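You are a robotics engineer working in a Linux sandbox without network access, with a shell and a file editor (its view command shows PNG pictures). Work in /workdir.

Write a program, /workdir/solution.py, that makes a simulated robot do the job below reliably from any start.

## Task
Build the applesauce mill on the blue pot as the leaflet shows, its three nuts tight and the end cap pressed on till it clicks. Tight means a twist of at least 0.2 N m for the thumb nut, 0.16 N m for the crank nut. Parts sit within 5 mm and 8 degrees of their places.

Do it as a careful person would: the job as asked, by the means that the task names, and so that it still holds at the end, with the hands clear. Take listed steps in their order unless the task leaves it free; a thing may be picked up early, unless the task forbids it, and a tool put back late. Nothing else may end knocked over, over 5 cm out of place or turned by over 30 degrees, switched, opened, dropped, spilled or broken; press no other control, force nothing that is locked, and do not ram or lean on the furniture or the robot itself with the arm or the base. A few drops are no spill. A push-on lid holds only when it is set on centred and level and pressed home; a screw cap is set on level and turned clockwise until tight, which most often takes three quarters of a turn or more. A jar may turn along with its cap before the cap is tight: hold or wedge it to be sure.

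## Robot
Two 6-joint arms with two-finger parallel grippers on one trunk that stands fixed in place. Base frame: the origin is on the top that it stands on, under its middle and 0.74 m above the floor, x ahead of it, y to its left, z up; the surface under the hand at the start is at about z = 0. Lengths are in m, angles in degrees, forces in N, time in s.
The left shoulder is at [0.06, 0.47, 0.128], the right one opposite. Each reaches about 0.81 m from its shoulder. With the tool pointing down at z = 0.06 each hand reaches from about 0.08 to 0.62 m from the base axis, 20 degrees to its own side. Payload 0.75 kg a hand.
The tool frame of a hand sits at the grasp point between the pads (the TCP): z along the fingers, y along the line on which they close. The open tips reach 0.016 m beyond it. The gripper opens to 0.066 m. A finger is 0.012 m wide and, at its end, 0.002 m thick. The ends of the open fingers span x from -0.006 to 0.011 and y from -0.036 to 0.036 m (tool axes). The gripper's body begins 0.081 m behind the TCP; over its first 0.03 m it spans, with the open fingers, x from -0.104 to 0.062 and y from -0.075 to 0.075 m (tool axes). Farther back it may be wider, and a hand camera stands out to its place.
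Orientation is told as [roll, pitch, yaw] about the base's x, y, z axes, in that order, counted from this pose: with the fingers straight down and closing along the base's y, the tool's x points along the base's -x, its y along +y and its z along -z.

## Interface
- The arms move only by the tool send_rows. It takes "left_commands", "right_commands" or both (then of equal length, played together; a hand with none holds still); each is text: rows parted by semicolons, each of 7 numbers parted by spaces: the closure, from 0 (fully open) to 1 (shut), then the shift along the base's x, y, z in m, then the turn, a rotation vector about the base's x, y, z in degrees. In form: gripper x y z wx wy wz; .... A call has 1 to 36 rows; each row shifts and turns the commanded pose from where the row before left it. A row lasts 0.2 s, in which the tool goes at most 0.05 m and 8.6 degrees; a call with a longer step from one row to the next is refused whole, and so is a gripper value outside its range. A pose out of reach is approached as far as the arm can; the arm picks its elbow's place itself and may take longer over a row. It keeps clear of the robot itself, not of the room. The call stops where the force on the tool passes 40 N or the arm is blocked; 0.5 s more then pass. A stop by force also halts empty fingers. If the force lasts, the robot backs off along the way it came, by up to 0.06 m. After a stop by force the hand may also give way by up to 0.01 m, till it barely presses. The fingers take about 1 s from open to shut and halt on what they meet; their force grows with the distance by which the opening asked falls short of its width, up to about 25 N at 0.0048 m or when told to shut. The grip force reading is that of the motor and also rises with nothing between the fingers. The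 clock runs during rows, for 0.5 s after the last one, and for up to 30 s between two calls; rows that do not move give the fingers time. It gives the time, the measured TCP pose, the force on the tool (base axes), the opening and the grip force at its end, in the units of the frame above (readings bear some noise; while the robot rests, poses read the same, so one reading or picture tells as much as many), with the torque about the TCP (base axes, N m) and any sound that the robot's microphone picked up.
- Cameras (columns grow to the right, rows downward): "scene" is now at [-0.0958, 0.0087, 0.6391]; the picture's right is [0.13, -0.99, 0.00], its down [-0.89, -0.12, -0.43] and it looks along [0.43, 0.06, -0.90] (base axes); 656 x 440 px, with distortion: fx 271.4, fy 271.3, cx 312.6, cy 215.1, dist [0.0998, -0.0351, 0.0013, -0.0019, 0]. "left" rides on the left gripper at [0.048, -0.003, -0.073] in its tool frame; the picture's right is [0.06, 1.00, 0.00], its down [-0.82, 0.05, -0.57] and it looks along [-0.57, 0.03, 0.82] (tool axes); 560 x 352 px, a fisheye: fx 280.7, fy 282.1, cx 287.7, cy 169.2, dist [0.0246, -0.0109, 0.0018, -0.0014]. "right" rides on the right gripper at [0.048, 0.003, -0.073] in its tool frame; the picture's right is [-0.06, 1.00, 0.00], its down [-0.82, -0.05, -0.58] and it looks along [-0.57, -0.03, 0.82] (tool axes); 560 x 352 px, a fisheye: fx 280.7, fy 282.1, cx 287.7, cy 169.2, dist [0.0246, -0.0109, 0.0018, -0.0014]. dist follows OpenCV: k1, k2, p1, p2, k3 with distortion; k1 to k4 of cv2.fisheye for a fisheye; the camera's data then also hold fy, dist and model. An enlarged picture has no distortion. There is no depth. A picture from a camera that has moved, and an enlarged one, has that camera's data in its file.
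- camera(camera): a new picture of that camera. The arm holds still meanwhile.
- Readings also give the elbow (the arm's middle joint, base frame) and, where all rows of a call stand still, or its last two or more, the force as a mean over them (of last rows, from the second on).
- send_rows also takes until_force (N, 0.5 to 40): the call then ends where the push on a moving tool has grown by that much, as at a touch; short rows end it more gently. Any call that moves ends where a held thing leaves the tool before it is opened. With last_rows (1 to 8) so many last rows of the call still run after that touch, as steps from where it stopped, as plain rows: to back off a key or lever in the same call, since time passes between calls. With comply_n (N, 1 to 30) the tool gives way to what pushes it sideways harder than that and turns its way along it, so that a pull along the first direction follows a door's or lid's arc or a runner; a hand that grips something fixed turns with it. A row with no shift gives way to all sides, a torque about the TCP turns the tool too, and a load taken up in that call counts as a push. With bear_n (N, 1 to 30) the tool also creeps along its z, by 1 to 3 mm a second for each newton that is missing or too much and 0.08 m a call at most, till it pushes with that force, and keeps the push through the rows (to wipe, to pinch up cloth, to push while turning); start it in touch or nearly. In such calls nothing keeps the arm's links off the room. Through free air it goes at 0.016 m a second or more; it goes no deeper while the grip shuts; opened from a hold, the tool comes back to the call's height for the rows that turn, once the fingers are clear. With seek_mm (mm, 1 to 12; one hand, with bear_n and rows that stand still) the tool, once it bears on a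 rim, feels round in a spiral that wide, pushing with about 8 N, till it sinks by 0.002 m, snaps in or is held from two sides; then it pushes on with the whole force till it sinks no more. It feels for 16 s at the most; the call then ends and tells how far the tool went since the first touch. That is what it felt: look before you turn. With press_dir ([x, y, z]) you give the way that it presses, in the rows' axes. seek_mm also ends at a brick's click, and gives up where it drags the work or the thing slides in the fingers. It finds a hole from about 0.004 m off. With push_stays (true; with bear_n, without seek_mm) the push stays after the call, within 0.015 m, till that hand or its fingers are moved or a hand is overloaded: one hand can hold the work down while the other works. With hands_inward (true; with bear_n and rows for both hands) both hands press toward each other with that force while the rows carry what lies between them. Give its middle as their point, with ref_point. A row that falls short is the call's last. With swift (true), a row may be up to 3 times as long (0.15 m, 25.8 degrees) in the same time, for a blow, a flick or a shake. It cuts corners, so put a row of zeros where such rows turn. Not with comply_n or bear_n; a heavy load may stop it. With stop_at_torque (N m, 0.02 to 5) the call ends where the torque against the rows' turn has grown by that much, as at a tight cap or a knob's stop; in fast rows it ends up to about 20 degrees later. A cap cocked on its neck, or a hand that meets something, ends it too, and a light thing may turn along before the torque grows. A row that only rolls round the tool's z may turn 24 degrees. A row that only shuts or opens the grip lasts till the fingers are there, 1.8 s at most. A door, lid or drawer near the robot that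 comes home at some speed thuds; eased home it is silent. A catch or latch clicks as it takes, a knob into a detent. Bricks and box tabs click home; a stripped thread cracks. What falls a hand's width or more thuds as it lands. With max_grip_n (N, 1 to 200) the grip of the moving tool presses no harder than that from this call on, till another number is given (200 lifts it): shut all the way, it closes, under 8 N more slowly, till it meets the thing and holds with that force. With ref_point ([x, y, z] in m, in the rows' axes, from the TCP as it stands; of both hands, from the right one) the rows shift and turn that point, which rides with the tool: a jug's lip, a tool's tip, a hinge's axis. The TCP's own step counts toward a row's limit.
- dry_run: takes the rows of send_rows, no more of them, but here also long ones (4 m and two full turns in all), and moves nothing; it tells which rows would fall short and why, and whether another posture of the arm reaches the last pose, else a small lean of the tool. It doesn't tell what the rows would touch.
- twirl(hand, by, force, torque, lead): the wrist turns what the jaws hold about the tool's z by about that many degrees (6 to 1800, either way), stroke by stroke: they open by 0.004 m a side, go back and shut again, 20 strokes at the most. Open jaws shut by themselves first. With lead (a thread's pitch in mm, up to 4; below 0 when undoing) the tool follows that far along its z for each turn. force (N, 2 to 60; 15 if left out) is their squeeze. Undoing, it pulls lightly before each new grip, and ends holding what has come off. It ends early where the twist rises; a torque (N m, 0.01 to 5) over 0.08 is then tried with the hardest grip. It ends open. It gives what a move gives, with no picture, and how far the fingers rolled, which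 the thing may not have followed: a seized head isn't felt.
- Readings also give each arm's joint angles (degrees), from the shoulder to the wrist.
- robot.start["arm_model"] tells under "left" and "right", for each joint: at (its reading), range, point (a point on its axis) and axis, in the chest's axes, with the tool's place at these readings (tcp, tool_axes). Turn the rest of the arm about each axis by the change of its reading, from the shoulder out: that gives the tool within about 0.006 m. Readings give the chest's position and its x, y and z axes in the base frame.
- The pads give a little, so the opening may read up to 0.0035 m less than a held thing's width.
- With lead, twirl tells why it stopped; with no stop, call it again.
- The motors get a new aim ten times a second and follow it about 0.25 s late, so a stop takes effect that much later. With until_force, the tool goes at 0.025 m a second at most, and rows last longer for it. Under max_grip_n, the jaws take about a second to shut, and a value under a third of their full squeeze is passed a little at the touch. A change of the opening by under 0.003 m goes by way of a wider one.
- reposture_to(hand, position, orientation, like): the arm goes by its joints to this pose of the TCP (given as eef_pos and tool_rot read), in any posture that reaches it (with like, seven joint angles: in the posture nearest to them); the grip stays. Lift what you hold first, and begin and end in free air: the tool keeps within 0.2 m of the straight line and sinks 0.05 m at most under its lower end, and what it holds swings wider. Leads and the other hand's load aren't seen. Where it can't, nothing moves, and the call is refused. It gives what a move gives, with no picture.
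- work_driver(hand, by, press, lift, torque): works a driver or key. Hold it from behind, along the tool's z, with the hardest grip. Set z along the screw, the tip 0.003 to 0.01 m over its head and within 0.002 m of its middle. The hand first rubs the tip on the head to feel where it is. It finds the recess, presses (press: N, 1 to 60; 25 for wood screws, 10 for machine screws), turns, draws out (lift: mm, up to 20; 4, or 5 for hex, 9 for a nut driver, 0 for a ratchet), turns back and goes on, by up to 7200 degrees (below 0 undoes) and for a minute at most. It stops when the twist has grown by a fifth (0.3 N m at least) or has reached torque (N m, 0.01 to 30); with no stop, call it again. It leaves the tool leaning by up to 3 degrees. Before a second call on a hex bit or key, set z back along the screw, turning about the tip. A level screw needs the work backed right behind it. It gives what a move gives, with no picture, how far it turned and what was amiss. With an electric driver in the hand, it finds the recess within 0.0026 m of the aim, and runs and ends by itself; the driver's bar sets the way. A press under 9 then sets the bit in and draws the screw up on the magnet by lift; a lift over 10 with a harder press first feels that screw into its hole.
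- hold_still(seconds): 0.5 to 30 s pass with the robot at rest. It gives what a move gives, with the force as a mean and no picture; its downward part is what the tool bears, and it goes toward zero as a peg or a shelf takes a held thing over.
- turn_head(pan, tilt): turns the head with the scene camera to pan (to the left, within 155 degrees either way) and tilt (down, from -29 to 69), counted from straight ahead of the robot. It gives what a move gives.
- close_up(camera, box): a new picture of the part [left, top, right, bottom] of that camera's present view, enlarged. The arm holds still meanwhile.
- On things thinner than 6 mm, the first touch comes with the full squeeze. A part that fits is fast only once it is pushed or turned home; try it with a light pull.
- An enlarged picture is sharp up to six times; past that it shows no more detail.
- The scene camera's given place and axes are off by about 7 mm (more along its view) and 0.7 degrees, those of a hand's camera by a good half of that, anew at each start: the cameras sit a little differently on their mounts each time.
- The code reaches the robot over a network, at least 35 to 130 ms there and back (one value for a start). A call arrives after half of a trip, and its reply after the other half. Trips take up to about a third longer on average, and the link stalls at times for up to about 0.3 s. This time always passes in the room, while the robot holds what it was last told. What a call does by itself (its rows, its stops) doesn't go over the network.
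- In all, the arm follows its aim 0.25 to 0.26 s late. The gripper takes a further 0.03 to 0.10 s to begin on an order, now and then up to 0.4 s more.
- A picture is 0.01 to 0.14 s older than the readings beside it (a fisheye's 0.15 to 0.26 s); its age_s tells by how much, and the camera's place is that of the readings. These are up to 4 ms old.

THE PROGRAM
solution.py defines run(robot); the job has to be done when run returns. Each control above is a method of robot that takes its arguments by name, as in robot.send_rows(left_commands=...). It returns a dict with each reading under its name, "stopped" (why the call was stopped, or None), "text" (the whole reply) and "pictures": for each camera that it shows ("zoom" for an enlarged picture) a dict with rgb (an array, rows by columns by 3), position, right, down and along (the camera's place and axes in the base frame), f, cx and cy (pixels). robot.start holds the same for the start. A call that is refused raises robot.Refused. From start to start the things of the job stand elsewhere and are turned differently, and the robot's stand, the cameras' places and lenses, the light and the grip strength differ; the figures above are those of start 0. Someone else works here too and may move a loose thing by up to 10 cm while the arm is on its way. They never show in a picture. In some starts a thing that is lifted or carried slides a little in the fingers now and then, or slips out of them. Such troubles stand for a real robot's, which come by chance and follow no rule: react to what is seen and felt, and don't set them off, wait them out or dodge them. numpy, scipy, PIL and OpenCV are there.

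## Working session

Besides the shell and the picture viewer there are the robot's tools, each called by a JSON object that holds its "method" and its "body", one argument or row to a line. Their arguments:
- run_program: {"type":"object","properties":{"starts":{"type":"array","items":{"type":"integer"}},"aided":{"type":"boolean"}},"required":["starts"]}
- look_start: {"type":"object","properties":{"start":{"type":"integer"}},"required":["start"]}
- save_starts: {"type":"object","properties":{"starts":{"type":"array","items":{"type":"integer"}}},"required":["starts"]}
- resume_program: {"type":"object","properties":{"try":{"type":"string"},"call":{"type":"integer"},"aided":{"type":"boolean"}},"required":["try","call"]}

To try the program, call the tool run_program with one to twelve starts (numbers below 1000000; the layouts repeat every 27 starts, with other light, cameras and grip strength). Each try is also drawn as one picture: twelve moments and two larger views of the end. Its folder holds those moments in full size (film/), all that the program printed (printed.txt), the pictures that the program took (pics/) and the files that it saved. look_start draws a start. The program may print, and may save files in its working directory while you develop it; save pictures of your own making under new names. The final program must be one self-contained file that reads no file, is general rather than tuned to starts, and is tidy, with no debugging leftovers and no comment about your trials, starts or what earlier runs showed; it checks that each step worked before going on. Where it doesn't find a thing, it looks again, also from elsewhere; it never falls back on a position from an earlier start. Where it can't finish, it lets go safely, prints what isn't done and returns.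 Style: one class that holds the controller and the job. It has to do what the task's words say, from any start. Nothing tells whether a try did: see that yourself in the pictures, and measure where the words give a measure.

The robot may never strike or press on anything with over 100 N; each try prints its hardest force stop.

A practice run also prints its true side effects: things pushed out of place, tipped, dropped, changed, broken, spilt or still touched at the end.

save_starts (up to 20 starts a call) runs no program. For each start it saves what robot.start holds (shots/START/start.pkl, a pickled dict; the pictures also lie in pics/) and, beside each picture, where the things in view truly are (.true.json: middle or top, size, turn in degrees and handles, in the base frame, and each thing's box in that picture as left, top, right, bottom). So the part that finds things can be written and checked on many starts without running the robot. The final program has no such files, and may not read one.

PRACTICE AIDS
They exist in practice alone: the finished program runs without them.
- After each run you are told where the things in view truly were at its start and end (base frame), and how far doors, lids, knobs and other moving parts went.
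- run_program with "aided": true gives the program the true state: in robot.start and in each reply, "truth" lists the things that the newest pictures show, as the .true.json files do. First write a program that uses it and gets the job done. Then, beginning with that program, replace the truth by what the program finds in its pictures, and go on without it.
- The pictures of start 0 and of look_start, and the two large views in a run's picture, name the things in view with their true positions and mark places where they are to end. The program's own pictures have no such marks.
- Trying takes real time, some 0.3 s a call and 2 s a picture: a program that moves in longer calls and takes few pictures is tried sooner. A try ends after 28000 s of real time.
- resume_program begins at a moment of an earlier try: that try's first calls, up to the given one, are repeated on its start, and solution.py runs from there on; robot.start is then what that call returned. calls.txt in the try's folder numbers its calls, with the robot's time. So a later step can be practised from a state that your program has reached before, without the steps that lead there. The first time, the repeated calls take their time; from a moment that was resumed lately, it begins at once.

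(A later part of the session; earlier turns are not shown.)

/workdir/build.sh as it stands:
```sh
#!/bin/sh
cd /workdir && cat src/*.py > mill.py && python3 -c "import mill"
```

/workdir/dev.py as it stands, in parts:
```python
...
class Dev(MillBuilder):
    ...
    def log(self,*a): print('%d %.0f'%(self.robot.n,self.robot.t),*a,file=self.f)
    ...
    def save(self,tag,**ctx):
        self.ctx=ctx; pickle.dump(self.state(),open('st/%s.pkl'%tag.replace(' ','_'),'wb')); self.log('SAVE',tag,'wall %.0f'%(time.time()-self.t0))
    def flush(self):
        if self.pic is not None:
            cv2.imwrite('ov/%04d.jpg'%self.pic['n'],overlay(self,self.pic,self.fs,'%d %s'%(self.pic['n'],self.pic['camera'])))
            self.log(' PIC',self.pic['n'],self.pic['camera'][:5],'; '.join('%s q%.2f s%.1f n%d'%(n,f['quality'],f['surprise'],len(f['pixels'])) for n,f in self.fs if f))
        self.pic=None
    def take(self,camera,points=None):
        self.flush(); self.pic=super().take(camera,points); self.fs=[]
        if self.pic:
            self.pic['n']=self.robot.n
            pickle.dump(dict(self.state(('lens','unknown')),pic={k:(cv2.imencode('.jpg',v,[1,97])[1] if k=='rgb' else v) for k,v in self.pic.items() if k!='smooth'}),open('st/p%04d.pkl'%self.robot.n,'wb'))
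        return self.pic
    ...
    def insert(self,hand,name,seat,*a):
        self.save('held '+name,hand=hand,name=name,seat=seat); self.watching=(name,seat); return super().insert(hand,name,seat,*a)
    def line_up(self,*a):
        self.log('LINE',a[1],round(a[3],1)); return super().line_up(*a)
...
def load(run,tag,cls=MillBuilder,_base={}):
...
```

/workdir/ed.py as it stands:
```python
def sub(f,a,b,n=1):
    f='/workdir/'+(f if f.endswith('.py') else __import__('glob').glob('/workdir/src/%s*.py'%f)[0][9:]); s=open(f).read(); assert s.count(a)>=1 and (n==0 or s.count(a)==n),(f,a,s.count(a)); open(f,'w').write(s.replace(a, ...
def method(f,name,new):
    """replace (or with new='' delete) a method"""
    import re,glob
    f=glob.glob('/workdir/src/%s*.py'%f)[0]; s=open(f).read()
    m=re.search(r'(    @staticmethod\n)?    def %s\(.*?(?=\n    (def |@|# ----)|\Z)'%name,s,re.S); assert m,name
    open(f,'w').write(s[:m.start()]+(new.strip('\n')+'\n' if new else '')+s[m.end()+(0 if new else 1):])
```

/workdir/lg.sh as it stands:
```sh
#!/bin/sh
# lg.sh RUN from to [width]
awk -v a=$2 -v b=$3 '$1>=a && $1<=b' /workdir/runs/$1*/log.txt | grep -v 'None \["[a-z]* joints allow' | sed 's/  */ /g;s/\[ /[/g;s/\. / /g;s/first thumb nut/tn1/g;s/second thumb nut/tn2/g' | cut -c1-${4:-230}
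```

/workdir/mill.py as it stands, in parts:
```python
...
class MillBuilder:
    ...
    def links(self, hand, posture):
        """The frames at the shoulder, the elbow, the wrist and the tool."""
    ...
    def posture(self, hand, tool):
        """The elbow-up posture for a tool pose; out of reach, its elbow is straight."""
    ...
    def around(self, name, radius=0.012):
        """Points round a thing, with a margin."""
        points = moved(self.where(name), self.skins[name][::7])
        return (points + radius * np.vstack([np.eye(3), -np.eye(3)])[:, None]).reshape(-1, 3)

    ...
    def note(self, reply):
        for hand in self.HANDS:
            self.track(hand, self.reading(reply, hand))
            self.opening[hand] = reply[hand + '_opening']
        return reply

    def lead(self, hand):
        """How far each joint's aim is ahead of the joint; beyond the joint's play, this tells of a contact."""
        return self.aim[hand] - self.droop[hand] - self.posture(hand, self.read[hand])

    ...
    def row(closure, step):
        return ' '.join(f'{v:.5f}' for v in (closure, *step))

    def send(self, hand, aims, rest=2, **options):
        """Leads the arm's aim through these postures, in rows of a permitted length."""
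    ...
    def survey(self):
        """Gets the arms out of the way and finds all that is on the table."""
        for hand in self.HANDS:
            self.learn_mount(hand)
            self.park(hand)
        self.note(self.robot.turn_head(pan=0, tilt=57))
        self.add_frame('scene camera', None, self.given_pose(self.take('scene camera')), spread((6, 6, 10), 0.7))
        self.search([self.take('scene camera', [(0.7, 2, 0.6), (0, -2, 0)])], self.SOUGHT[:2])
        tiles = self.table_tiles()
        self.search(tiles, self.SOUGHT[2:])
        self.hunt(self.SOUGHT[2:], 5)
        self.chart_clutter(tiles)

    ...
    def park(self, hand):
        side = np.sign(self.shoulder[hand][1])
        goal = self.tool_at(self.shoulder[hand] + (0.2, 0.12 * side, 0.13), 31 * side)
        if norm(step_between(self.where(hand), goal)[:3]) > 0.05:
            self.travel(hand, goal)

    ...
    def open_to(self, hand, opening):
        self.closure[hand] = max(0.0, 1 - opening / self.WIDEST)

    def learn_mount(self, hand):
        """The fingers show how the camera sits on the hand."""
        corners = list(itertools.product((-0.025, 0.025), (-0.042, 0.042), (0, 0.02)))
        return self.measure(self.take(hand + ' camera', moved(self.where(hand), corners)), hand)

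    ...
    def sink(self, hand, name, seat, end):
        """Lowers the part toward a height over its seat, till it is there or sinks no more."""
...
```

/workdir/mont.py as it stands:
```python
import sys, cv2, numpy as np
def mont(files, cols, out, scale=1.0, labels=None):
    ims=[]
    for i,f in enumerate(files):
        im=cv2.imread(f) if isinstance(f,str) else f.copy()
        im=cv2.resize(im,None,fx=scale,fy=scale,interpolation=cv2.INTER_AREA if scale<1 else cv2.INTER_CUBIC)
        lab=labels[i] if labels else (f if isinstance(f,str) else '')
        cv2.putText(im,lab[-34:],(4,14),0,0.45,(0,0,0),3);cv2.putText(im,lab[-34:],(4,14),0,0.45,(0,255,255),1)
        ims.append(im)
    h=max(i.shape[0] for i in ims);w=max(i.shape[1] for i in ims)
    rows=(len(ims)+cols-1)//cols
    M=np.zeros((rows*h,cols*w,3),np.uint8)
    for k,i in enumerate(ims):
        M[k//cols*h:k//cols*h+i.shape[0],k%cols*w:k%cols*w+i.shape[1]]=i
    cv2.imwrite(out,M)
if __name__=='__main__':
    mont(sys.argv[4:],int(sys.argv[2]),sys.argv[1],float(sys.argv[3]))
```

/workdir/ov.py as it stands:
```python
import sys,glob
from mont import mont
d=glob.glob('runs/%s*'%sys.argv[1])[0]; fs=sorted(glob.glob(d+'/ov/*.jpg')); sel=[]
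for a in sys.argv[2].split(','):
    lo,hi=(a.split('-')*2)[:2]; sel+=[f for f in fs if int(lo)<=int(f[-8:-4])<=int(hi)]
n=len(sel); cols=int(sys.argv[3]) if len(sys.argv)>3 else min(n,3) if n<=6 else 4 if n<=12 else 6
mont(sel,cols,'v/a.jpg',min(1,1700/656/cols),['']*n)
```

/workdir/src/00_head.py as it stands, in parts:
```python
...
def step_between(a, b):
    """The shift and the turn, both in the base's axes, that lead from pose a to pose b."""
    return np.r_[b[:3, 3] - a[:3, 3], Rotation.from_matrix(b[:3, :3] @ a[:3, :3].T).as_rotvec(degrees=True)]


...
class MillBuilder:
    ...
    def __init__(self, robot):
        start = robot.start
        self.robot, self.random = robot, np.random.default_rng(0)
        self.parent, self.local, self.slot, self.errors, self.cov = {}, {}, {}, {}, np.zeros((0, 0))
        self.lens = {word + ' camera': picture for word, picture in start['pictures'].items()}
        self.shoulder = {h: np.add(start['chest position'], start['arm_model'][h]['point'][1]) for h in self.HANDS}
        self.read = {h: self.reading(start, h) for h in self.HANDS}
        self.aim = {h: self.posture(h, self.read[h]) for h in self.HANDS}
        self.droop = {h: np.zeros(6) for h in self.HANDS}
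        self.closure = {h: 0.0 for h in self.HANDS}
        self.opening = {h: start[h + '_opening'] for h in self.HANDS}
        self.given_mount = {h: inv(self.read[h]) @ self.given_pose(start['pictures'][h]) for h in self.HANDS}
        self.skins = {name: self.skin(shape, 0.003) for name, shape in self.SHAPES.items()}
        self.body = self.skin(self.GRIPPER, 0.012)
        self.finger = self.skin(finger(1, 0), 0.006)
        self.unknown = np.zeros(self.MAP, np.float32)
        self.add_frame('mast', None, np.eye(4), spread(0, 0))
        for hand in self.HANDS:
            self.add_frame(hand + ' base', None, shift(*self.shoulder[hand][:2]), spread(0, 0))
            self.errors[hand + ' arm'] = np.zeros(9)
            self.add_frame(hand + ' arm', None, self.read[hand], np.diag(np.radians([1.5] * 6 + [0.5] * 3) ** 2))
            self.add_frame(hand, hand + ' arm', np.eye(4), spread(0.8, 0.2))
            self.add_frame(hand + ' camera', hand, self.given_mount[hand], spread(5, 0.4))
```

View /workdir/v/a.jpg

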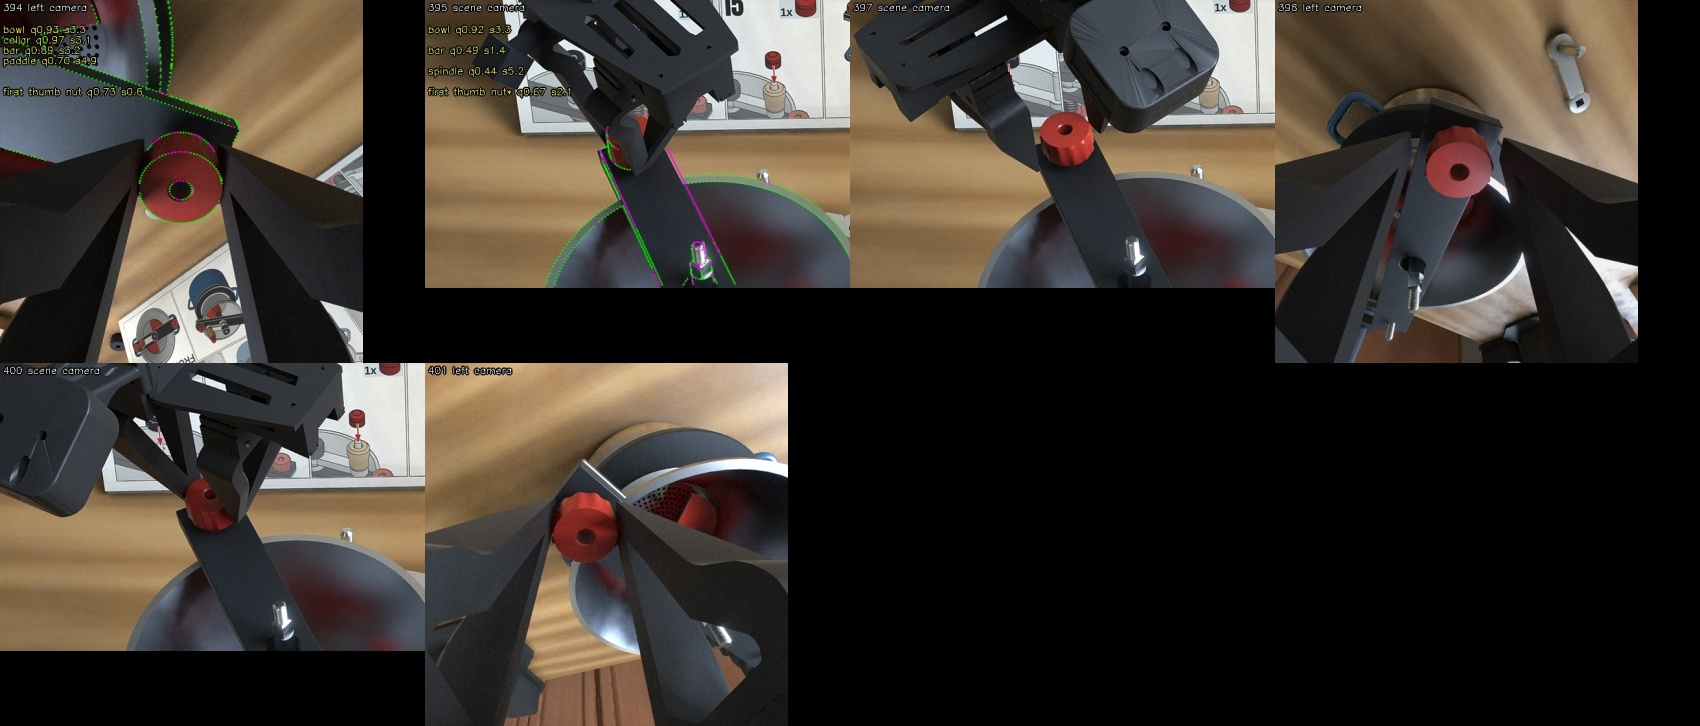

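```bash
cd /workdir && cat > solution.py <<'EOF'
import sys; sys.path.insert(0,'/workdir')
from dev import *
def roll(m,hand,angle,pace,rest=1,**opt):
    count=int(np.ceil(abs(angle)/pace)); axis=m.links(hand,m.aim[hand])[3][:3,2]
    rows=[m.row(m.closure[hand],np.r_[0,0,0,axis*angle/count])]*count+[m.row(m.closure[hand],np.zeros(6))]*rest
    r=m.note(m.robot.send_rows(**{hand+'_commands':';'.join(rows)},**opt)); m.aim[hand][5]+=angle
    if r['stopped']: m.aim[hand][5]=m.posture(hand,m.read[hand])[5]
    m.log('roll',angle,m.posture(hand,m.read[hand]),'lead',m.lead(hand),'F',r[hand+'_ft_force'],'T',r[hand+'_ft_torque'],r[hand+'_opening'],r[hand+'_gripper_force'])
    return r
def run(robot):
    m=Dev(robot,'019_start121/st/sighted.pkl'); hand,n,seat=m.ctx['hand'],m.ctx['name'],m.ctx['seat']
    def tr():
        m.take('scene camera',m.around(n,0.05)); m.flush()
        m.log([ (t['name'],t['centre'],t['yaw'],t['tilt']) for t in m.robot.truth if t['name'] in('thumb nut','bridge bar','enamel pot') and t['centre'][2]>.02])
    m.line_up(hand,n,seat,11); m.sink(hand,n,seat,6); tr()
    q=lambda: m.aim[hand][5]
    roll(m,hand,150-q(),15,stop_at_torque=0.1); tr()
    m.open_to(hand,0.045); m.send(hand,[],rest=1)
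    for i in range(6):
        if i: roll(m,hand,-60,23,rest=2)
        m.take('left camera',m.around(n,0.04)); m.flush()
    for k in range(10):
        m.closure[hand]=1; m.send(hand,[],rest=1,max_grip_n=8)
        r=roll(m,hand,150-q(),15,stop_at_torque=0.1); tr()
        if r['stopped']: break
        m.open_to(hand,0.038); m.send(hand,[],rest=1)
        roll(m,hand,-150-q(),23)
    m.open_to(hand,0.038); m.send(hand,[],rest=1)
    roll(m,hand,-60-q(),23); m.save('snug',hand=hand,name=n,seat=seat)
    m.closure[hand]=1; m.send(hand,[],rest=1,max_grip_n=200)
    for k in range(20):
        r=roll(m,hand,2 if k<12 else 6,1)
        if k%4==3: tr()
EOF
```

```text
(no output)
```

{"method": "resume_program", "body": {
  "try": "019_start121",
  "call": 387,
  "aided": true
}}

```text
start 121: the program ran to its end; ended at 746 s after 103 calls; force stops 0; side effects: none; picture: runs/021_start121/film.png
truly, at the start (base frame, m): enamel pot middle [0.257, 0.079, 0.04], turned -90.0 degrees; pot collar middle [0.266, -0.145, 0.009], turned -90.0 degrees; mill bowl middle [0.377, 0.357, 0.051], turned -89.0 degrees; sieve disc middle [0.13, 0.311, 0.011], turned -53.0 degrees; spindle middle [0.393, -0.315, 0.06], turned -82.0 degrees; sweep paddle middle [0.258, -0.33, 0.02], turned -66.0 degrees; spring middle [0.439, -0.417, 0.012], turned -63.0 degrees; thrust washer middle [0.263, 0.244, 0.004], turned -171.0 degrees; bridge bar middle [0.39, -0.162, 0.005], turned -93.0 degrees; bearing bush middle [0.099, 0.019, 0.009], turned 93.0 degrees; crank middle [0.418, 0.039, 0.025], turned 78.0 degrees; wooden grip middle [0.447, -0.184, 0.016], turned 34.0 degrees; thumb nut middle [0.237, 0.472, 0.007], turned -77.0 degrees; thumb nut middle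 [0.238, 0.364, 0.007], turned 134.0 degrees; crank nut middle [0.538, -0.217, 0.008], turned 96.0 degrees; end cap middle [0.467, -0.329, 0.008], turned -108.0 degrees
truly, at the end (base frame, m): enamel pot middle [0.257, 0.079, 0.04], turned -91.0 degrees; pot collar middle [0.258, 0.078, 0.083], turned -65.0 degrees; mill bowl middle [0.259, 0.079, 0.125], turned 175.0 degrees; sieve disc middle [0.26, 0.08, 0.089], turned -90.0 degrees; spindle middle [0.26, 0.08, 0.139], turned -68.0 degrees; sweep paddle middle [0.261, 0.08, 0.102], turned 22.0 degrees; thrust washer middle [0.261, 0.08, 0.149], turned 76.0 degrees; bridge bar middle [0.26, 0.079, 0.158], turned -5.0 degrees; bearing bush middle [0.099, 0.019, 0.009], turned 93.0 degrees; crank middle [0.418, 0.039, 0.025], turned 78.0 degrees; wooden grip middle [0.447, -0.184, 0.016], turned 34.0 degrees; thumb nut middle [0.237, 0.472, 0.007], turned -77.0 degrees; thumb nut middle [0.349, 0.072, 0.175], turned -158.0 degrees; crank nut middle [0.538, -0.217, 0.008], turned 96.0 degrees; end cap middle [0.467, -0.329, 0.008], turned -108.0 degrees; yellow pop stick middle [0.28, -0.725, 0.047], turned -90.0 degrees
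```

```bash
cd /workdir; ./lg.sh 021 392 999 250 | grep -v PIC | sed "s/'enamel pot', //;s/'bridge bar', //;s/'thumb nut', //"
```

```text
392 565 mv l 1 err [-0.8 0.1 -0.9] lead [-0.1 0.7 -0.1 -0 0.1 0.1] F [2.0, -1.3, 3.6] op 0.0232 off [-0.6 0.4 12.6 -0.2 -0.1 0.4]
393 566 mv l 1 err [-0.8 0.1 -0.3] lead [0.2 0.7 -0.4 -0.1 0.2 0.1] F [-7.1, 9.1, -5.1] op 0.0232 off [-0.6 0.4 12.7 -0.2 -0.1 0.4]
394 567 mv l 1 err [-0.2 0.8 0.2] lead [0.1 0.7 -0.4 -0.1 0.2 0 ] F [-8.9, 9.2, -6.0] op 0.0232 off [0.1 0.7 13.2 -0.1 -0 -0 ]
395 568 mv l 2 err [-0 0.4 3.3] lead [-0 0.9 0.8 -0 -0.6 -0.2] F [3.2, -2.8, 7.0] op 0.0232 off [0.1 0.3 11.5 -0.1 0 -0 ]
396 570 mv l 2 err [-0.1 0.3 1.2] lead [-0.2 0.8 0.5 0.2 -0.3 -0.5] F [1.7, -1.2, 4.9] op 0.0232 off [0 0.3 7.7 -0 0.1 -0.4]
397 571 mv l 2 err [0.4 0.7 2.8] lead [-0.3 0.8 0.8 0.1 -0.7 -0.6] F [6.1, -5.2, 18.5] op 0.0232 off [0.7 0.4 5.8 0 -0 -0.4]
398 571 [([0.257, 0.079, 0.04], -90.0, 0), ([0.256, 0.083, 0.158], 26.0, 0), ([0.337, 0.121, 0.176], 110.0, 0)]
399 574 roll 150.87355588587653 [-50.69 28.5 63.59 -3.07 88.17 149.08] lead [0.19 -0.54 2.69 -1.01 -2.72 0.66] F [-1.6, 4.3, 3.1] T [-0.36, -0.01, 0.06] 0.0232 24.7
400 574 [([0.257, 0.079, 0.04], -90.0, 0), ([0.256, 0.083, 0.158], 26.0, 0), ([0.336, 0.122, 0.176], -41.0, 0)]
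403 577 roll -60 [-50.58 28.92 63.91 -4 88.19 90.31] lead [0.08 -0.95 2.37 -0.08 -2.74 -0.58] F [0.3, -1.3, 2.9] T [0.18, 0.08, -0.06] 0.0452 0.0
405 578 roll -60 [-50.28 28.89 65.15 -4.16 86.8 30.83] lead [-0.22 -0.92 1.13 0.08 -1.35 -1.1 ] F [2.8, -0.8, 3.1] T [0.03, 0.02, -0.12] 0.0452 0.1
407 580 roll -60 [-50.68 28.45 66 -3.69 85.77 -29.25] lead [0.18 -0.49 0.28 -0.39 -0.32 -1.01] F [2.3, -2.2, 6.1] T [-0.07, 0.16, -0.15] 0.0446 0.0
409 582 roll -60 [-51.32 28.43 66.11 -2.91 85.75 -89.89] lead [0.82 -0.47 0.16 -1.18 -0.3 -0.37] F [-1.7, 0.5, -1.1] T [-0.22, -0.27, -0.08] 0.0444 0.1
411 584 roll -60 [-51.31 28.43 65.24 -2.25 87.02 -150.67] lead [0.81 -0.47 1.04 -1.83 -1.57 0.4 ] F [-7.2, 7.7, -4.7] T [-0.28, -0.16, -0.01] 0.045 0.0
414 592 roll 300.0 [-50.79 28.71 64.54 -3.19 88.01 149.4 ] lead [0.29 -0.75 1.74 -0.9 -2.56 0.33] F [-7.3, 10.2, -4.2] T [-0.29, -0.15, 0.03] 0.0 19.8
415 592 [([0.257, 0.079, 0.04], -91.0, 0), ([0.26, 0.078, 0.158], -3.0, 0), ([0.35, 0.074, 0.175], -97.0, 0)]
417 597 roll -300.0 [-51.15 28.74 64.9 -2.24 87.29 -150.32] lead [0.65 -0.77 1.38 -1.85 -1.84 0.05] F [-3.9, 4.4, -2.6] T [-0.15, -0.09, -0.04] 0.038 0.1
419 605 roll 300.0 [-50.81 28.95 64.08 -3.05 88.18 149.28] lead [0.31 -0.98 2.2 -1.03 -2.73 0.46] F [-3.9, 6.0, -1.6] T [0.07, 0.14, 0.0] 0.0 0.0
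420 605 [([0.257, 0.079, 0.04], -91.0, 0), ([0.26, 0.078, 0.158], -3.0, 0), ([0.35, 0.074, 0.175], -101.0, 0)]
422 610 roll -300.0 [-51.23 28.83 65.26 -2.28 86.97 -150.38] lead [0.72 -0.87 1.01 -1.81 -1.52 0.11] F [-5.8, 6.4, -4.8] T [-0.17, -0.22, -0.01] 0.038 0.0
424 617 roll 300.0 [-50.8 28.75 64.33 -3.19 88.15 148.99] lead [0.3 -0.78 1.95 -0.89 -2.71 0.75] F [-4.1, 5.1, -1.6] T [-0.01, 0.06, 0.05] 0.0 4.6
425 617 [([0.257, 0.079, 0.04], -91.0, 0), ([0.26, 0.079, 0.158], -4.0, 0), ([0.349, 0.073, 0.175], -128.0, 0)]
427 623 roll -300.0 [-51.35 28.77 65.52 -2.37 86.81 -150.79] lead [0.85 -0.8 0.76 -1.71 -1.36 0.52] F [-4.4, 4.1, -3.0] T [-0.02, -0.01, -0.03] 0.038 0.1
429 630 roll 300.0 [-50.86 28.7 64.44 -3.14 88.01 149.03] lead [0.36 -0.73 1.84 -0.94 -2.56 0.7 ] F [-6.1, 8.4, -2.7] T [-0.22, -0.08, 0.04] 0.0 2.2
430 630 [([0.257, 0.079, 0.04], -91.0, 0), ([0.261, 0.079, 0.158], -4.0, 0), ([0.349, 0.073, 0.175], -141.0, 0)]
432 635 roll -300.0 [-51.16 28.86 64.96 -2.2 87.17 -150.83] lead [0.66 -0.9 1.31 -1.89 -1.72 0.57] F [-6.0, 7.7, -4.3] T [-0.29, -0.13, 0.0] 0.038 0.1
434 643 roll 300.0 [-50.87 28.82 64.45 -3.05 87.94 149.13] lead [0.37 -0.85 1.83 -1.03 -2.49 0.61] F [-8.3, 10.2, -4.6] T [-0.28, -0.15, 0.01] 0.0 4.9
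435 643 [([0.257, 0.079, 0.04], -91.0, 0), ([0.261, 0.079, 0.158], -4.0, 0), ([0.349, 0.073, 0.175], -141.0, 0)]
437 648 roll -300.0 [-51.16 28.84 65.14 -2.37 87.11 -150.82] lead [0.66 -0.87 1.14 -1.71 -1.66 0.55] F [-5.2, 7.5, -4.8] T [-0.27, -0.19, -0.01] 0.038 0.2
439 656 roll 300.0 [-50.83 28.86 64.25 -3.11 88.17 148.96] lead [0.33 -0.9 2.03 -0.97 -2.72 0.77] F [-4.3, 5.7, -2.0] T [0.09, 0.18, 0.02] 0.0 4.7
440 656 [([0.257, 0.079, 0.04], -91.0, 0), ([0.261, 0.079, 0.158], -4.0, 0), ([0.349, 0.073, 0.175], -144.0, 0)]
442 661 roll -300.0 [-51.2 28.8 65.42 -2.34 86.72 -151.05] lead [0.7 -0.84 0.86 -1.74 -1.27 0.78] F [-2.9, 5.6, -3.7] T [-0.11, -0.06, -0.03] 0.038 0.0
444 668 roll 300.0 [-50.74 28.82 64.29 -3.14 88.03 148.95] lead [0.24 -0.85 1.98 -0.94 -2.58 0.79] F [-7.3, 9.9, -4.4] T [-0.19, -0.09, 0.02] 0.0 4.7
445 668 [([0.257, 0.079, 0.04], -91.0, 0), ([0.261, 0.079, 0.158], -5.0, 0), ([0.349, 0.072, 0.175], -144.0, 0)]
447 673 roll -300.0 [-51.24 28.69 65.16 -2.25 87.05 -151 ] lead [0.74 -0.73 1.12 -1.83 -1.6 0.73] F [-5.8, 9.5, -5.5] T [-0.26, -0.12, 0.01] 0.038 0.1
449 681 roll 300.0 [-50.82 28.77 64.29 -3.12 88.2 148.67] lead [0.32 -0.8 1.98 -0.97 -2.75 1.07] F [-8.8, 11.1, -5.4] T [-0.19, -0.12, 0.05] 0.0 3.4
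450 681 [([0.257, 0.079, 0.04], -91.0, 0), ([0.261, 0.079, 0.158], -5.0, 0), ([0.349, 0.072, 0.175], -144.0, 0)]
452 686 roll -300.0 [-51.14 28.85 65.43 -2.42 86.94 -150.99] lead [0.64 -0.89 0.85 -1.67 -1.49 0.72] F [-1.9, 2.7, -2.5] T [0.04, 0.12, -0.04] 0.038 0.0
454 694 roll 300.0 [-50.81 28.88 64.14 -3.12 88.23 148.57] lead [0.31 -0.92 2.14 -0.97 -2.79 1.16] F [-4.6, 6.7, -1.6] T [-0.09, 0.02, 0.01] 0.0 4.2
455 694 [([0.257, 0.079, 0.04], -91.0, 0), ([0.261, 0.079, 0.158], -5.0, 0), ([0.349, 0.072, 0.175], -144.0, 0)]
457 699 roll -300.0 [-51.1 28.79 65.34 -2.43 86.85 -151.24] lead [0.6 -0.83 0.94 -1.65 -1.4 0.97] F [-2.9, 5.6, -3.8] T [-0.16, -0.12, 0.03] 0.038 0.0
459 706 roll 300.0 [-50.76 28.8 64.31 -3.2 88.12 148.93] lead [0.26 -0.83 1.97 -0.89 -2.67 0.81] F [-7.1, 8.4, -3.1] T [-0.18, -0.04, 0.04] 0.0 19.3
460 706 [([0.257, 0.079, 0.04], -91.0, 0), ([0.261, 0.079, 0.158], -5.0, 0), ([0.349, 0.072, 0.175], -145.0, 0)]
462 711 roll -300.0 [-51.25 28.75 65.28 -2.39 86.81 -151.39] lead [0.75 -0.79 1 -1.69 -1.36 1.13] F [-5.4, 6.8, -4.8] T [-0.26, -0.15, -0.01] 0.038 0.0
464 714 roll 90.0 [-50.99 28.73 66.06 -3.04 85.49 -61.38] lead [0.49 -0.77 0.22 -1.04 -0.04 1.11] F [4.2, -4.9, -0.1] T [-0.06, -0.15, 0.0] 0.038 0.1
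464 714 SAVE snug wall 161
466 716 roll 2 [-50.98 28.69 66.05 -3.31 85.58 -59.35] lead [0.48 -0.73 0.23 -0.78 -0.13 1.09] F [1.4, -0.2, -3.2] T [-0.17, -0.26, 0.03] 0.0 19.8
467 718 roll 2 [-50.93 28.66 66.1 -3.31 85.47 -57.1 ] lead [0.43 -0.7 0.18 -0.77 -0.02 0.84] F [6.8, -7.5, 3.7] T [0.21, 0.24, 0.02] 0.0 19.3
468 719 roll 2 [-50.9 28.71 66.03 -3.44 85.57 -55.17] lead [0.4 -0.75 0.25 -0.64 -0.12 0.9 ] F [-0.1, 0.0, -2.8] T [-0.09, -0.16, 0.02] 0.0 19.4
469 720 roll 2 [-50.75 28.7 66.1 -3.47 85.42 -52.91] lead [0.25 -0.74 0.17 -0.61 0.03 0.65] F [3.9, -4.9, 1.4] T [0.09, 0.02, 0.03] 0.0 19.4
470 720 [([0.257, 0.079, 0.04], -91.0, 0), ([0.26, 0.079, 0.158], -5.0, 0), ([0.349, 0.072, 0.175], -158.0, 0)]
471 721 roll 2 [-50.72 28.63 66.16 -3.55 85.77 -50.79] lead [0.22 -0.66 0.12 -0.53 -0.32 0.52] F [1.7, -2.9, -0.4] T [0.13, 0.17, 0.06] 0.0 19.7
472 722 roll 2 [-50.74 28.65 66.09 -3.38 85.78 -49.12] lead [0.24 -0.69 0.19 -0.7 -0.33 0.85] F [2.0, -1.7, -0.5] T [0.15, 0.21, 0.0] 0.0 19.4
473 724 roll 2 [-50.74 28.64 66.07 -3.5 85.79 -47.02] lead [0.24 -0.68 0.2 -0.59 -0.34 0.75] F [-0.3, 0.9, -3.3] T [-0.07, -0.16, 0.02] 0.0 20.4
474 725 roll 2 [-50.72 28.61 66.08 -3.55 85.73 -44.8 ] lead [0.22 -0.65 0.19 -0.54 -0.28 0.53] F [0.9, -0.5, -1.7] T [-0.01, -0.08, -0.02] 0.0 19.6
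475 725 [([0.257, 0.079, 0.04], -91.0, 0), ([0.26, 0.079, 0.158], -5.0, 0), ([0.349, 0.072, 0.175], -158.0, 0)]
476 726 roll 2 [-50.72 28.55 66.16 -3.54 85.56 -42.89] lead [0.22 -0.59 0.12 -0.54 -0.11 0.62] F [3.9, -5.2, 0.6] T [0.08, 0.04, 0.03] 0.0 19.5
477 727 roll 2 [-50.7 28.58 66.1 -3.74 85.65 -40.87] lead [0.2 -0.62 0.17 -0.34 -0.2 0.6 ] F [1.9, -3.0, -0.4] T [-0.04, -0.15, 0.02] 0.0 19.5
478 728 roll 2 [-50.65 28.54 66.13 -3.82 85.62 -38.41] lead [0.15 -0.58 0.15 -0.26 -0.17 0.14] F [-1.0, 0.3, -2.1] T [-0.13, -0.2, 0.03] 0.0 19.5
479 730 roll 2 [-50.65 28.56 66 -3.75 85.76 -36.82] lead [0.15 -0.6 0.28 -0.33 -0.31 0.56] F [3.8, -4.2, 1.3] T [0.16, 0.22, 0.02] 0.0 19.5
480 730 [([0.257, 0.079, 0.04], -91.0, 0), ([0.26, 0.079, 0.158], -5.0, 0), ([0.349, 0.072, 0.175], -158.0, 0)]
481 732 roll 6 [-50.58 28.55 66.02 -4.02 85.72 -30.54] lead [0.08 -0.59 0.25 -0.06 -0.27 0.27] F [3.6, -4.1, 0.1] T [0.11, 0.05, 0.03] 0.0 19.3
482 734 roll 6 [-50.52 28.43 66.08 -3.98 85.96 -24.78] lead [0.02 -0.47 0.2 -0.11 -0.51 0.52] F [-4.2, 5.8, -6.1] T [-0.24, -0.14, 0.07] 0.0 19.2
483 736 roll 6 [-50.5 28.48 65.96 -4.18 86.06 -18.26] lead [0 -0.52 0.31 0.1 -0.62 -0.01] F [0.2, -1.4, -0.9] T [0.17, 0.04, 0.05] 0.0 19.9
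484 738 roll 6 [-50.43 28.45 65.96 -4.22 86.08 -12.58] lead [-0.07 -0.48 0.32 0.14 -0.63 0.31] F [-4.7, 6.6, -4.9] T [-0.24, -0.13, 0.11] 0.0 19.7
485 738 [([0.257, 0.079, 0.04], -91.0, 0), ([0.26, 0.079, 0.158], -5.0, 0), ([0.349, 0.072, 0.175], -158.0, 0)]
486 740 roll 6 [-50.46 28.49 65.82 -4.2 86.2 -6.7 ] lead [-0.04 -0.52 0.46 0.12 -0.75 0.43] F [0.5, -1.1, 0.8] T [0.25, 0.12, 0.05] 0.0 19.5
487 742 roll 6 [-50.43 28.49 65.81 -4.12 86.12 -0.95] lead [-0.07 -0.53 0.46 0.04 -0.67 0.69] F [-1.2, 2.2, -2.3] T [-0.17, -0.08, 0.06] 0.0 19.9
488 744 roll 6 [-50.45 28.45 65.84 -4.18 86.21 5.64] lead [-0.05 -0.49 0.44 0.1 -0.77 0.09] F [1.9, -2.3, 2.4] T [0.27, 0.12, 0.02] 0.0 19.4
489 746 roll 6 [-50.43 28.5 65.43 -4.28 86.65 11.85] lead [-0.07 -0.53 0.85 0.2 -1.2 -0.12] F [-7.6, 8.1, -6.2] T [-0.2, -0.26, 0.05] 0.0 20.0
490 746 [([0.257, 0.079, 0.04], -91.0, 0), ([0.26, 0.079, 0.158], -5.0, 0), ([0.349, 0.072, 0.175], -158.0, 0)]
```

```bash
cd /workdir && python3 ov.py 021 398-415 5
```

```text
(no output)
```

View /workdir/v/a.jpg

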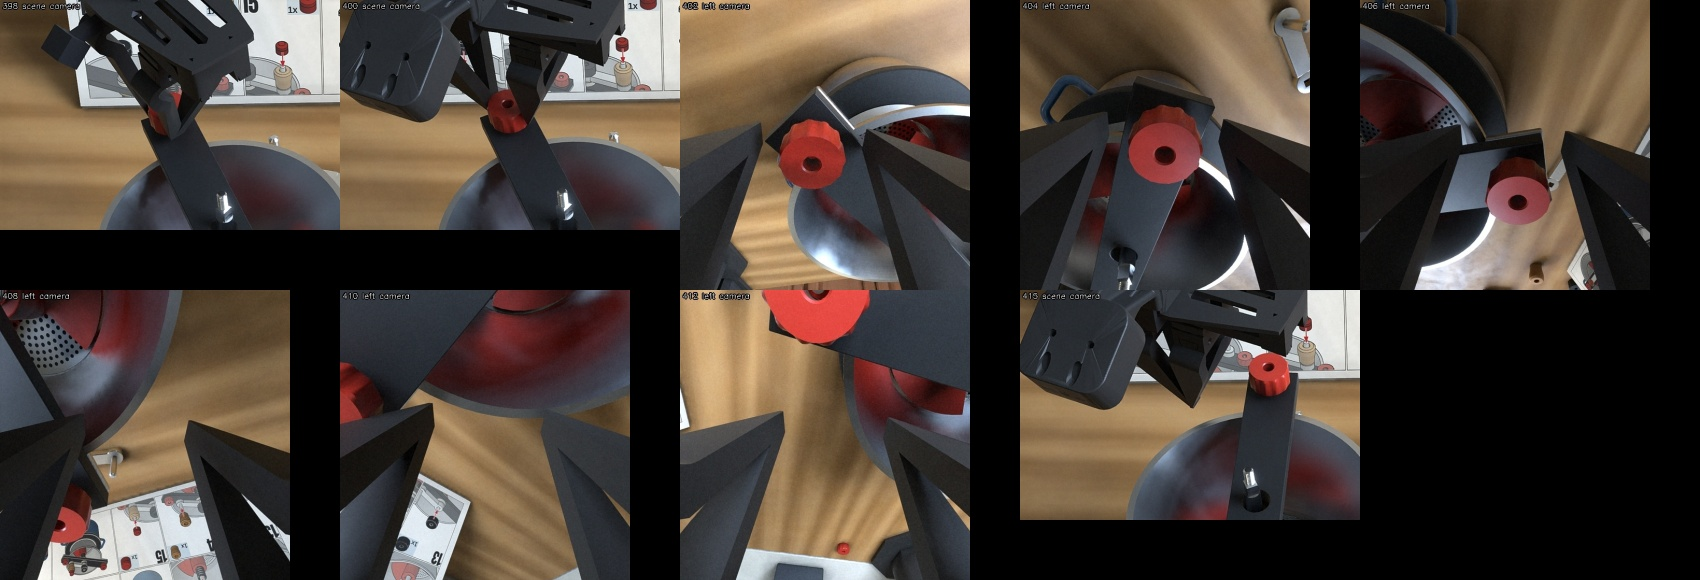

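```bash
cd /workdir && OMP_NUM_THREADS=1 python3 - <<'EOF'
from dev import *
for r in ('019_start121','019_start124','019_start125'):
    m=load(r,1)
    for h in m.HANDS: print(r,h,step_between(m.DOWN,m.read[h])[3:],m.read[h][:3,3]*1e3, m.aim[h])
    for tag in ('before_collar','before_spindle','before_bar','sighted'):
        m=load(r,tag); print('   ',tag,m.droop)
EOF
head -12 runs/019_start121/calls.txt | cut -c1-200; grep -h -i -A12 "dry" runs/00[1-8]*/printed.txt | head -40 | cut -c1-300
```

```text
019_start121 left [ 0.47  0.44 -0.1 ] [321.55 148.76 231.36] [-50.81  22.53  63.57   0.01  94.54 -50.71]
019_start121 right [-0.6  0.2  0. ] [280.3 -73.2 268.1] [ 61.01  33.35  40.36  -0.12 106.91  60.97]
    before_collar {'left': array([-0.86, -0.26,  0.93,  0.7 , -0.59, -0.79]), 'right': array([ 1.09, -0.5 ,  1.42, -1.07, -1.04,  1.02])}
    before_spindle {'left': array([-0.83, -0.56,  1.22,  0.77, -0.83, -0.73]), 'right': array([ 0.94, -1.87,  1.37, -1.23, -0.97,  1.28])}
    before_bar {'left': array([-0.57, -0.87,  1.31,  0.68, -0.82, -0.35]), 'right': array([ 1.32, -0.51,  1.48, -1.12, -0.89,  1.58])}
    sighted {'left': array([-0.69, -0.01, -0.04,  0.92, -0.73,  0.  ]), 'right': array([ 1.33, -0.88,  0.88, -1.28, -1.04,  1.15])}
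019_start124 left [0.49 0.41 0.01] [316.99 158.19 254.29] [-50.51  20.86  61.49   0.01  98.28 -50.5 ]
019_start124 right [-0.6  0.4  0.1] [ 335.1 -114.4  232. ] [52.31 30.36 52.07 -0.05 98.29 52.2 ]
    before_collar {'left': array([-0.28, -0.11,  0.61,  0.17, -0.5 , -0.76]), 'right': array([ 0.7 , -0.51,  1.48, -0.87, -0.98,  0.46])}
    before_spindle {'left': array([-0.92, -0.39,  0.86,  1.02, -0.41, -1.14]), 'right': array([ 1.05, -0.6 ,  1.06, -1.14, -0.54,  1.2 ])}
    before_bar {'left': array([-1.1 , -1.16,  0.84,  1.21, -0.3 , -1.66]), 'right': array([ 1.27, -0.35,  0.52, -1.14, -0.53,  1.4 ])}
    sighted {'left': array([-0.4 , -0.92, -0.26,  0.97, -0.06, -0.54]), 'right': array([ 1.03, -0.04,  0.46, -1.15, -0.24,  1.02])}
019_start125 left [ 0.34  0.43 -0.09] [361.19 212.34 231.05] [-40.54  18.81  68.65  -0.02  93.18 -40.44]
019_start125 right [-0.7  0.5  0. ] [347.1 -71.8 229.8] [ 54.21  41.52  34.49  -0.   104.85  54.21]
    before_collar {'left': array([-0.24, -1.21,  3.24,  0.76, -2.94,  0.17]), 'right': array([ 0.99, -0.82,  2.22, -1.03, -1.32,  1.04])}
    before_spindle {'left': array([-0.24, -1.07,  0.88,  0.75, -0.1 , -0.54]), 'right': array([ 0.98, -0.55,  1.49, -0.91, -0.83,  0.8 ])}
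    before_bar {'left': array([-0.75, -0.37,  0.65,  0.76, -0.9 , -0.97]), 'right': array([ 1.23, -0.51,  1.52, -1.19, -1.62,  1.14])}
    sighted {'left': array([-0.21, -0.25, -0.74,  0.75, -0.11,  0.14]), 'right': array([ 1.12, -0.48,  1.95, -1.38, -1.32,  1.49])}
1 0.3 s close_up
2 6.0 s send_rows
3 6.1 s close_up
4 12.1 s send_rows
5 13.2 s turn_head
6 13.3 s camera
7 13.4 s close_up
8 13.6 s close_up
9 13.8 s close_up
10 14.1 s close_up
11 14.2 s close_up
12 14.3 s close_up
```

```bash
cd /workdir && cat > /tmp/e.py <<'EOF'
from ed import *
sub('30',"""            self.opening[hand] = reply[hand + '_opening']
""","""            self.opening[hand], self.joints[hand] = reply[hand + '_opening'], reply[hand + '_joint angles']
""")
sub('30',"""    def lead(self, hand):""",'''    def reset_aim(self, hand):
        """Gives the arm its aim outright, so that it is known exactly; rows only ever change it."""
        tool = self.links(hand, self.aim[hand])[3]
        turn = Rotation.from_matrix((tool @ self.DOWN)[:3, :3]).as_euler('xyz', degrees=True)
        self.note(self.robot.reposture_to(hand=hand, position=tool[:3, 3].tolist(), orientation=turn.tolist(),
                                          like=self.joints[hand]))

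    def lead(self, hand):''')
sub('00',"""        self.given_mount =""","""        self.joints = {h: start[h + '_joint angles'] for h in self.HANDS}
        self.given_mount =""")
sub('50',"""            self.learn_mount(hand)
""","""            self.reset_aim(hand)
            self.learn_mount(hand)
""")
EOF
python3 /tmp/e.py; ./build.sh; sed -n '1,9p' solution.py > roll_head.py; cp roll_head.py solution.py; cat >> solution.py <<'EOF'
def run(robot):
    m=Dev(robot); m.park('right'); hand='left'; m.log(m.aim[hand],m.posture(hand,m.read[hand]))
    for k in range(2):
        for a in (100,100,-100,-100,-100,100): roll(m,hand,a,23)
        m.reset_aim(hand); m.log('reset',m.lead(hand))
    r=roll(m,hand,60,23,stop_at_torque=0.02)
    for a in (100,-100,-100): roll(m,hand,a,23)
EOF
```

```text
(no output)
```

{"method": "run_program", "body": {
  "starts": [121],
  "aided": true
}}

```text
start 121: the program ran to its end; ended at 36 s after 19 calls; force stops 0; side effects: none; picture: runs/022_start121/film.png
truly, at the start (base frame, m): enamel pot middle [0.257, 0.079, 0.04], turned -90.0 degrees; pot collar middle [0.266, -0.145, 0.009], turned -90.0 degrees; mill bowl middle [0.377, 0.357, 0.051], turned -89.0 degrees; sieve disc middle [0.13, 0.311, 0.011], turned -53.0 degrees; spindle middle [0.393, -0.315, 0.06], turned -82.0 degrees; sweep paddle middle [0.258, -0.33, 0.02], turned -66.0 degrees; spring middle [0.439, -0.417, 0.012], turned -63.0 degrees; thrust washer middle [0.263, 0.244, 0.004], turned -171.0 degrees; bridge bar middle [0.39, -0.162, 0.005], turned -93.0 degrees; bearing bush middle [0.099, 0.019, 0.009], turned 93.0 degrees; crank middle [0.418, 0.039, 0.025], turned 78.0 degrees; wooden grip middle [0.447, -0.184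, 0.016], turned 34.0 degrees; thumb nut middle [0.237, 0.472, 0.007], turned -77.0 degrees; thumb nut middle [0.238, 0.364, 0.007], turned 134.0 degrees; crank nut middle [0.538, -0.217, 0.008], turned 96.0 degrees; end cap middle [0.467, -0.329, 0.008], turned -108.0 degrees
truly, at the end (base frame, m): enamel pot middle [0.257, 0.079, 0.04], turned -90.0 degrees; pot collar middle [0.266, -0.145, 0.009], turned -90.0 degrees; mill bowl middle [0.377, 0.357, 0.051], turned -89.0 degrees; sieve disc middle [0.13, 0.311, 0.011], turned -53.0 degrees; spindle middle [0.393, -0.315, 0.06], turned -82.0 degrees; sweep paddle middle [0.258, -0.33, 0.02], turned -66.0 degrees; spring middle [0.439, -0.417, 0.012], turned -63.0 degrees; thrust washer middle [0.263, 0.244, 0.004], turned -171.0 degrees; bridge bar middle [0.39, -0.162, 0.005], turned -93.0 degrees; bearing bush middle [0.099, 0.019, 0.009], turned 93.0 degrees; crank middle [0.418, 0.039, 0.025], turned 78.0 degrees; wooden grip middle [0.447, -0.184, 0.016], turned 34.0 degrees; thumb nut middle [0.237, 0.472, 0.007], turned -77.0 degrees; thumb nut middle [0.238, 0.364, 0.007], turned 134.0 degrees; crank nut middle [0.538, -0.217, 0.008], turned 96.0 degrees; end cap middle [0.467, -0.329, 0.008], turned -108.0 degrees
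```

```bash
cd /workdir; ./lg.sh 022 0 999 250
```

```text
1 6 mv r 22 err [-1 -0.8 4.9] lead [0.2 -0.7 0.4 -0.1 -0.2 0.1] F [6.9, -2.6, 6.1] op 0.066
1 6 [-50.81 22.53 63.57 0.01 94.54 -50.71] [-50.75 22.57 63.46 -0.13 94.6 -50.76]
2 8 roll 100 [-50.31 22.68 62.88 -1.25 95.74 49.48] lead [-0.5 -0.15 0.69 1.26 -1.2 -0.19] F [-6.4, 8.3, -5.8] T [-0.25, -0.17, 0.0] 0.066 0.1
3 10 roll 100 [-50.79 23.49 61.6 0.11 97.44 148.85] lead [-0.03 -0.96 1.98 -0.1 -2.9 0.44] F [-7.4, 10.1, -5.8] T [-0.19, -0.12, 0.03] 0.066 0.1
4 12 roll -100 [-50.34 23.51 62.09 -1.11 96.34 50.04] lead [-0.47 -0.98 1.49 1.12 -1.81 -0.75] F [-0.7, -0.3, 0.8] T [-0.11, -0.15, -0.02] 0.066 0.1
5 13 roll -100 [-50.69 23.47 63.42 -0.07 94.6 -50.58] lead [-0.12 -0.94 0.16 0.08 -0.06 -0.13] F [6.8, -6.8, 3.7] T [0.17, 0.13, -0.02] 0.066 0.1
6 15 roll -100 [-51.08 23.47 62.44 1.09 96.23 -150.68] lead [0.26 -0.94 1.13 -1.08 -1.69 -0.03] F [0.3, 1.3, -0.5] T [0.02, 0.11, -0.01] 0.066 0.0
7 17 roll 100 [-50.94 23.43 63.34 -0.09 94.72 -51.04] lead [0.13 -0.9 0.23 0.09 -0.18 0.33] F [5.0, -7.5, 3.0] T [0.12, 0.03, 0.04] 0.066 0.1
8 18 reset [0.1 -0.88 0.16 0.09 -0.13 0.3 ]
9 19 roll 100 [-50.9 23.4 63.66 -0.02 94.65 49.09] lead [0.08 -0.87 -0.09 0.03 -0.11 0.2 ] F [0.7, -2.1, 1.5] T [0.1, 0.08, 0.01] 0.066 0.0
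10 21 roll 100 [-50.81 23.45 63.67 -0.05 94.72 149.2 ] lead [-0.01 -0.92 -0.09 0.05 -0.18 0.09] F [2.8, -3.4, 3.5] T [0.08, 0.18, 0.0] 0.066 0.0
11 23 roll -100 [-50.8 23.43 63.8 -0.01 94.47 49.29] lead [-0.02 -0.9 -0.23 0.02 0.07 0 ] F [1.3, -0.7, 0.2] T [-0.26, -0.12, -0.02] 0.066 0.0
12 25 roll -100 [-50.81 23.4 63.84 -0.03 94.46 -50.7 ] lead [-0 -0.87 -0.27 0.04 0.08 -0.01] F [-1.6, 2.5, -1.5] T [-0.14, -0.05, -0.02] 0.066 0.2
13 27 roll -100 [-50.8 23.52 63.67 -0.08 94.69 -150.52] lead [-0.02 -0.99 -0.1 0.09 -0.15 -0.19] F [0.1, 0.6, -1.5] T [-0.24, -0.08, -0.01] 0.066 0.0
14 28 roll 100 [-50.77 23.46 63.82 0.03 94.5 -50.95] lead [-0.04 -0.93 -0.24 -0.02 0.04 0.24] F [0.7, -1.2, 0.3] T [-0.07, -0.11, 0.0] 0.066 0.0
15 29 reset [-0.03 -0.92 -0.26 -0.02 0.04 0.25]
16 31 roll 60 [-50.78 23.44 63.85 -0.01 94.54 9.22] lead [-0.04 -0.91 -0.28 0.01 0 0.07] F [-1.8, 2.1, -2.0] T [-0.07, -0.07, 0.01] 0.066 0.0
17 32 roll 100 [-50.75 23.48 63.79 -0.01 94.53 109.26] lead [-0.06 -0.95 -0.22 0.01 0.01 0.03] F [0.9, -1.4, -0.4] T [-0.1, -0.11, 0.01] 0.066 0.2
18 34 roll -100 [-50.8 23.45 63.85 0.03 94.62 9.8 ] lead [-0.02 -0.92 -0.28 -0.02 -0.08 -0.51] F [2.3, -1.6, 2.8] T [0.2, 0.12, -0.02] 0.066 0.0
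19 36 roll -100 [-50.78 23.45 63.85 -0.11 94.6 -90.28] lead [-0.03 -0.92 -0.28 0.12 -0.06 -0.43] F [2.5, -3.3, 3.5] T [0.25, 0.11, -0.01] 0.066 0.1
```

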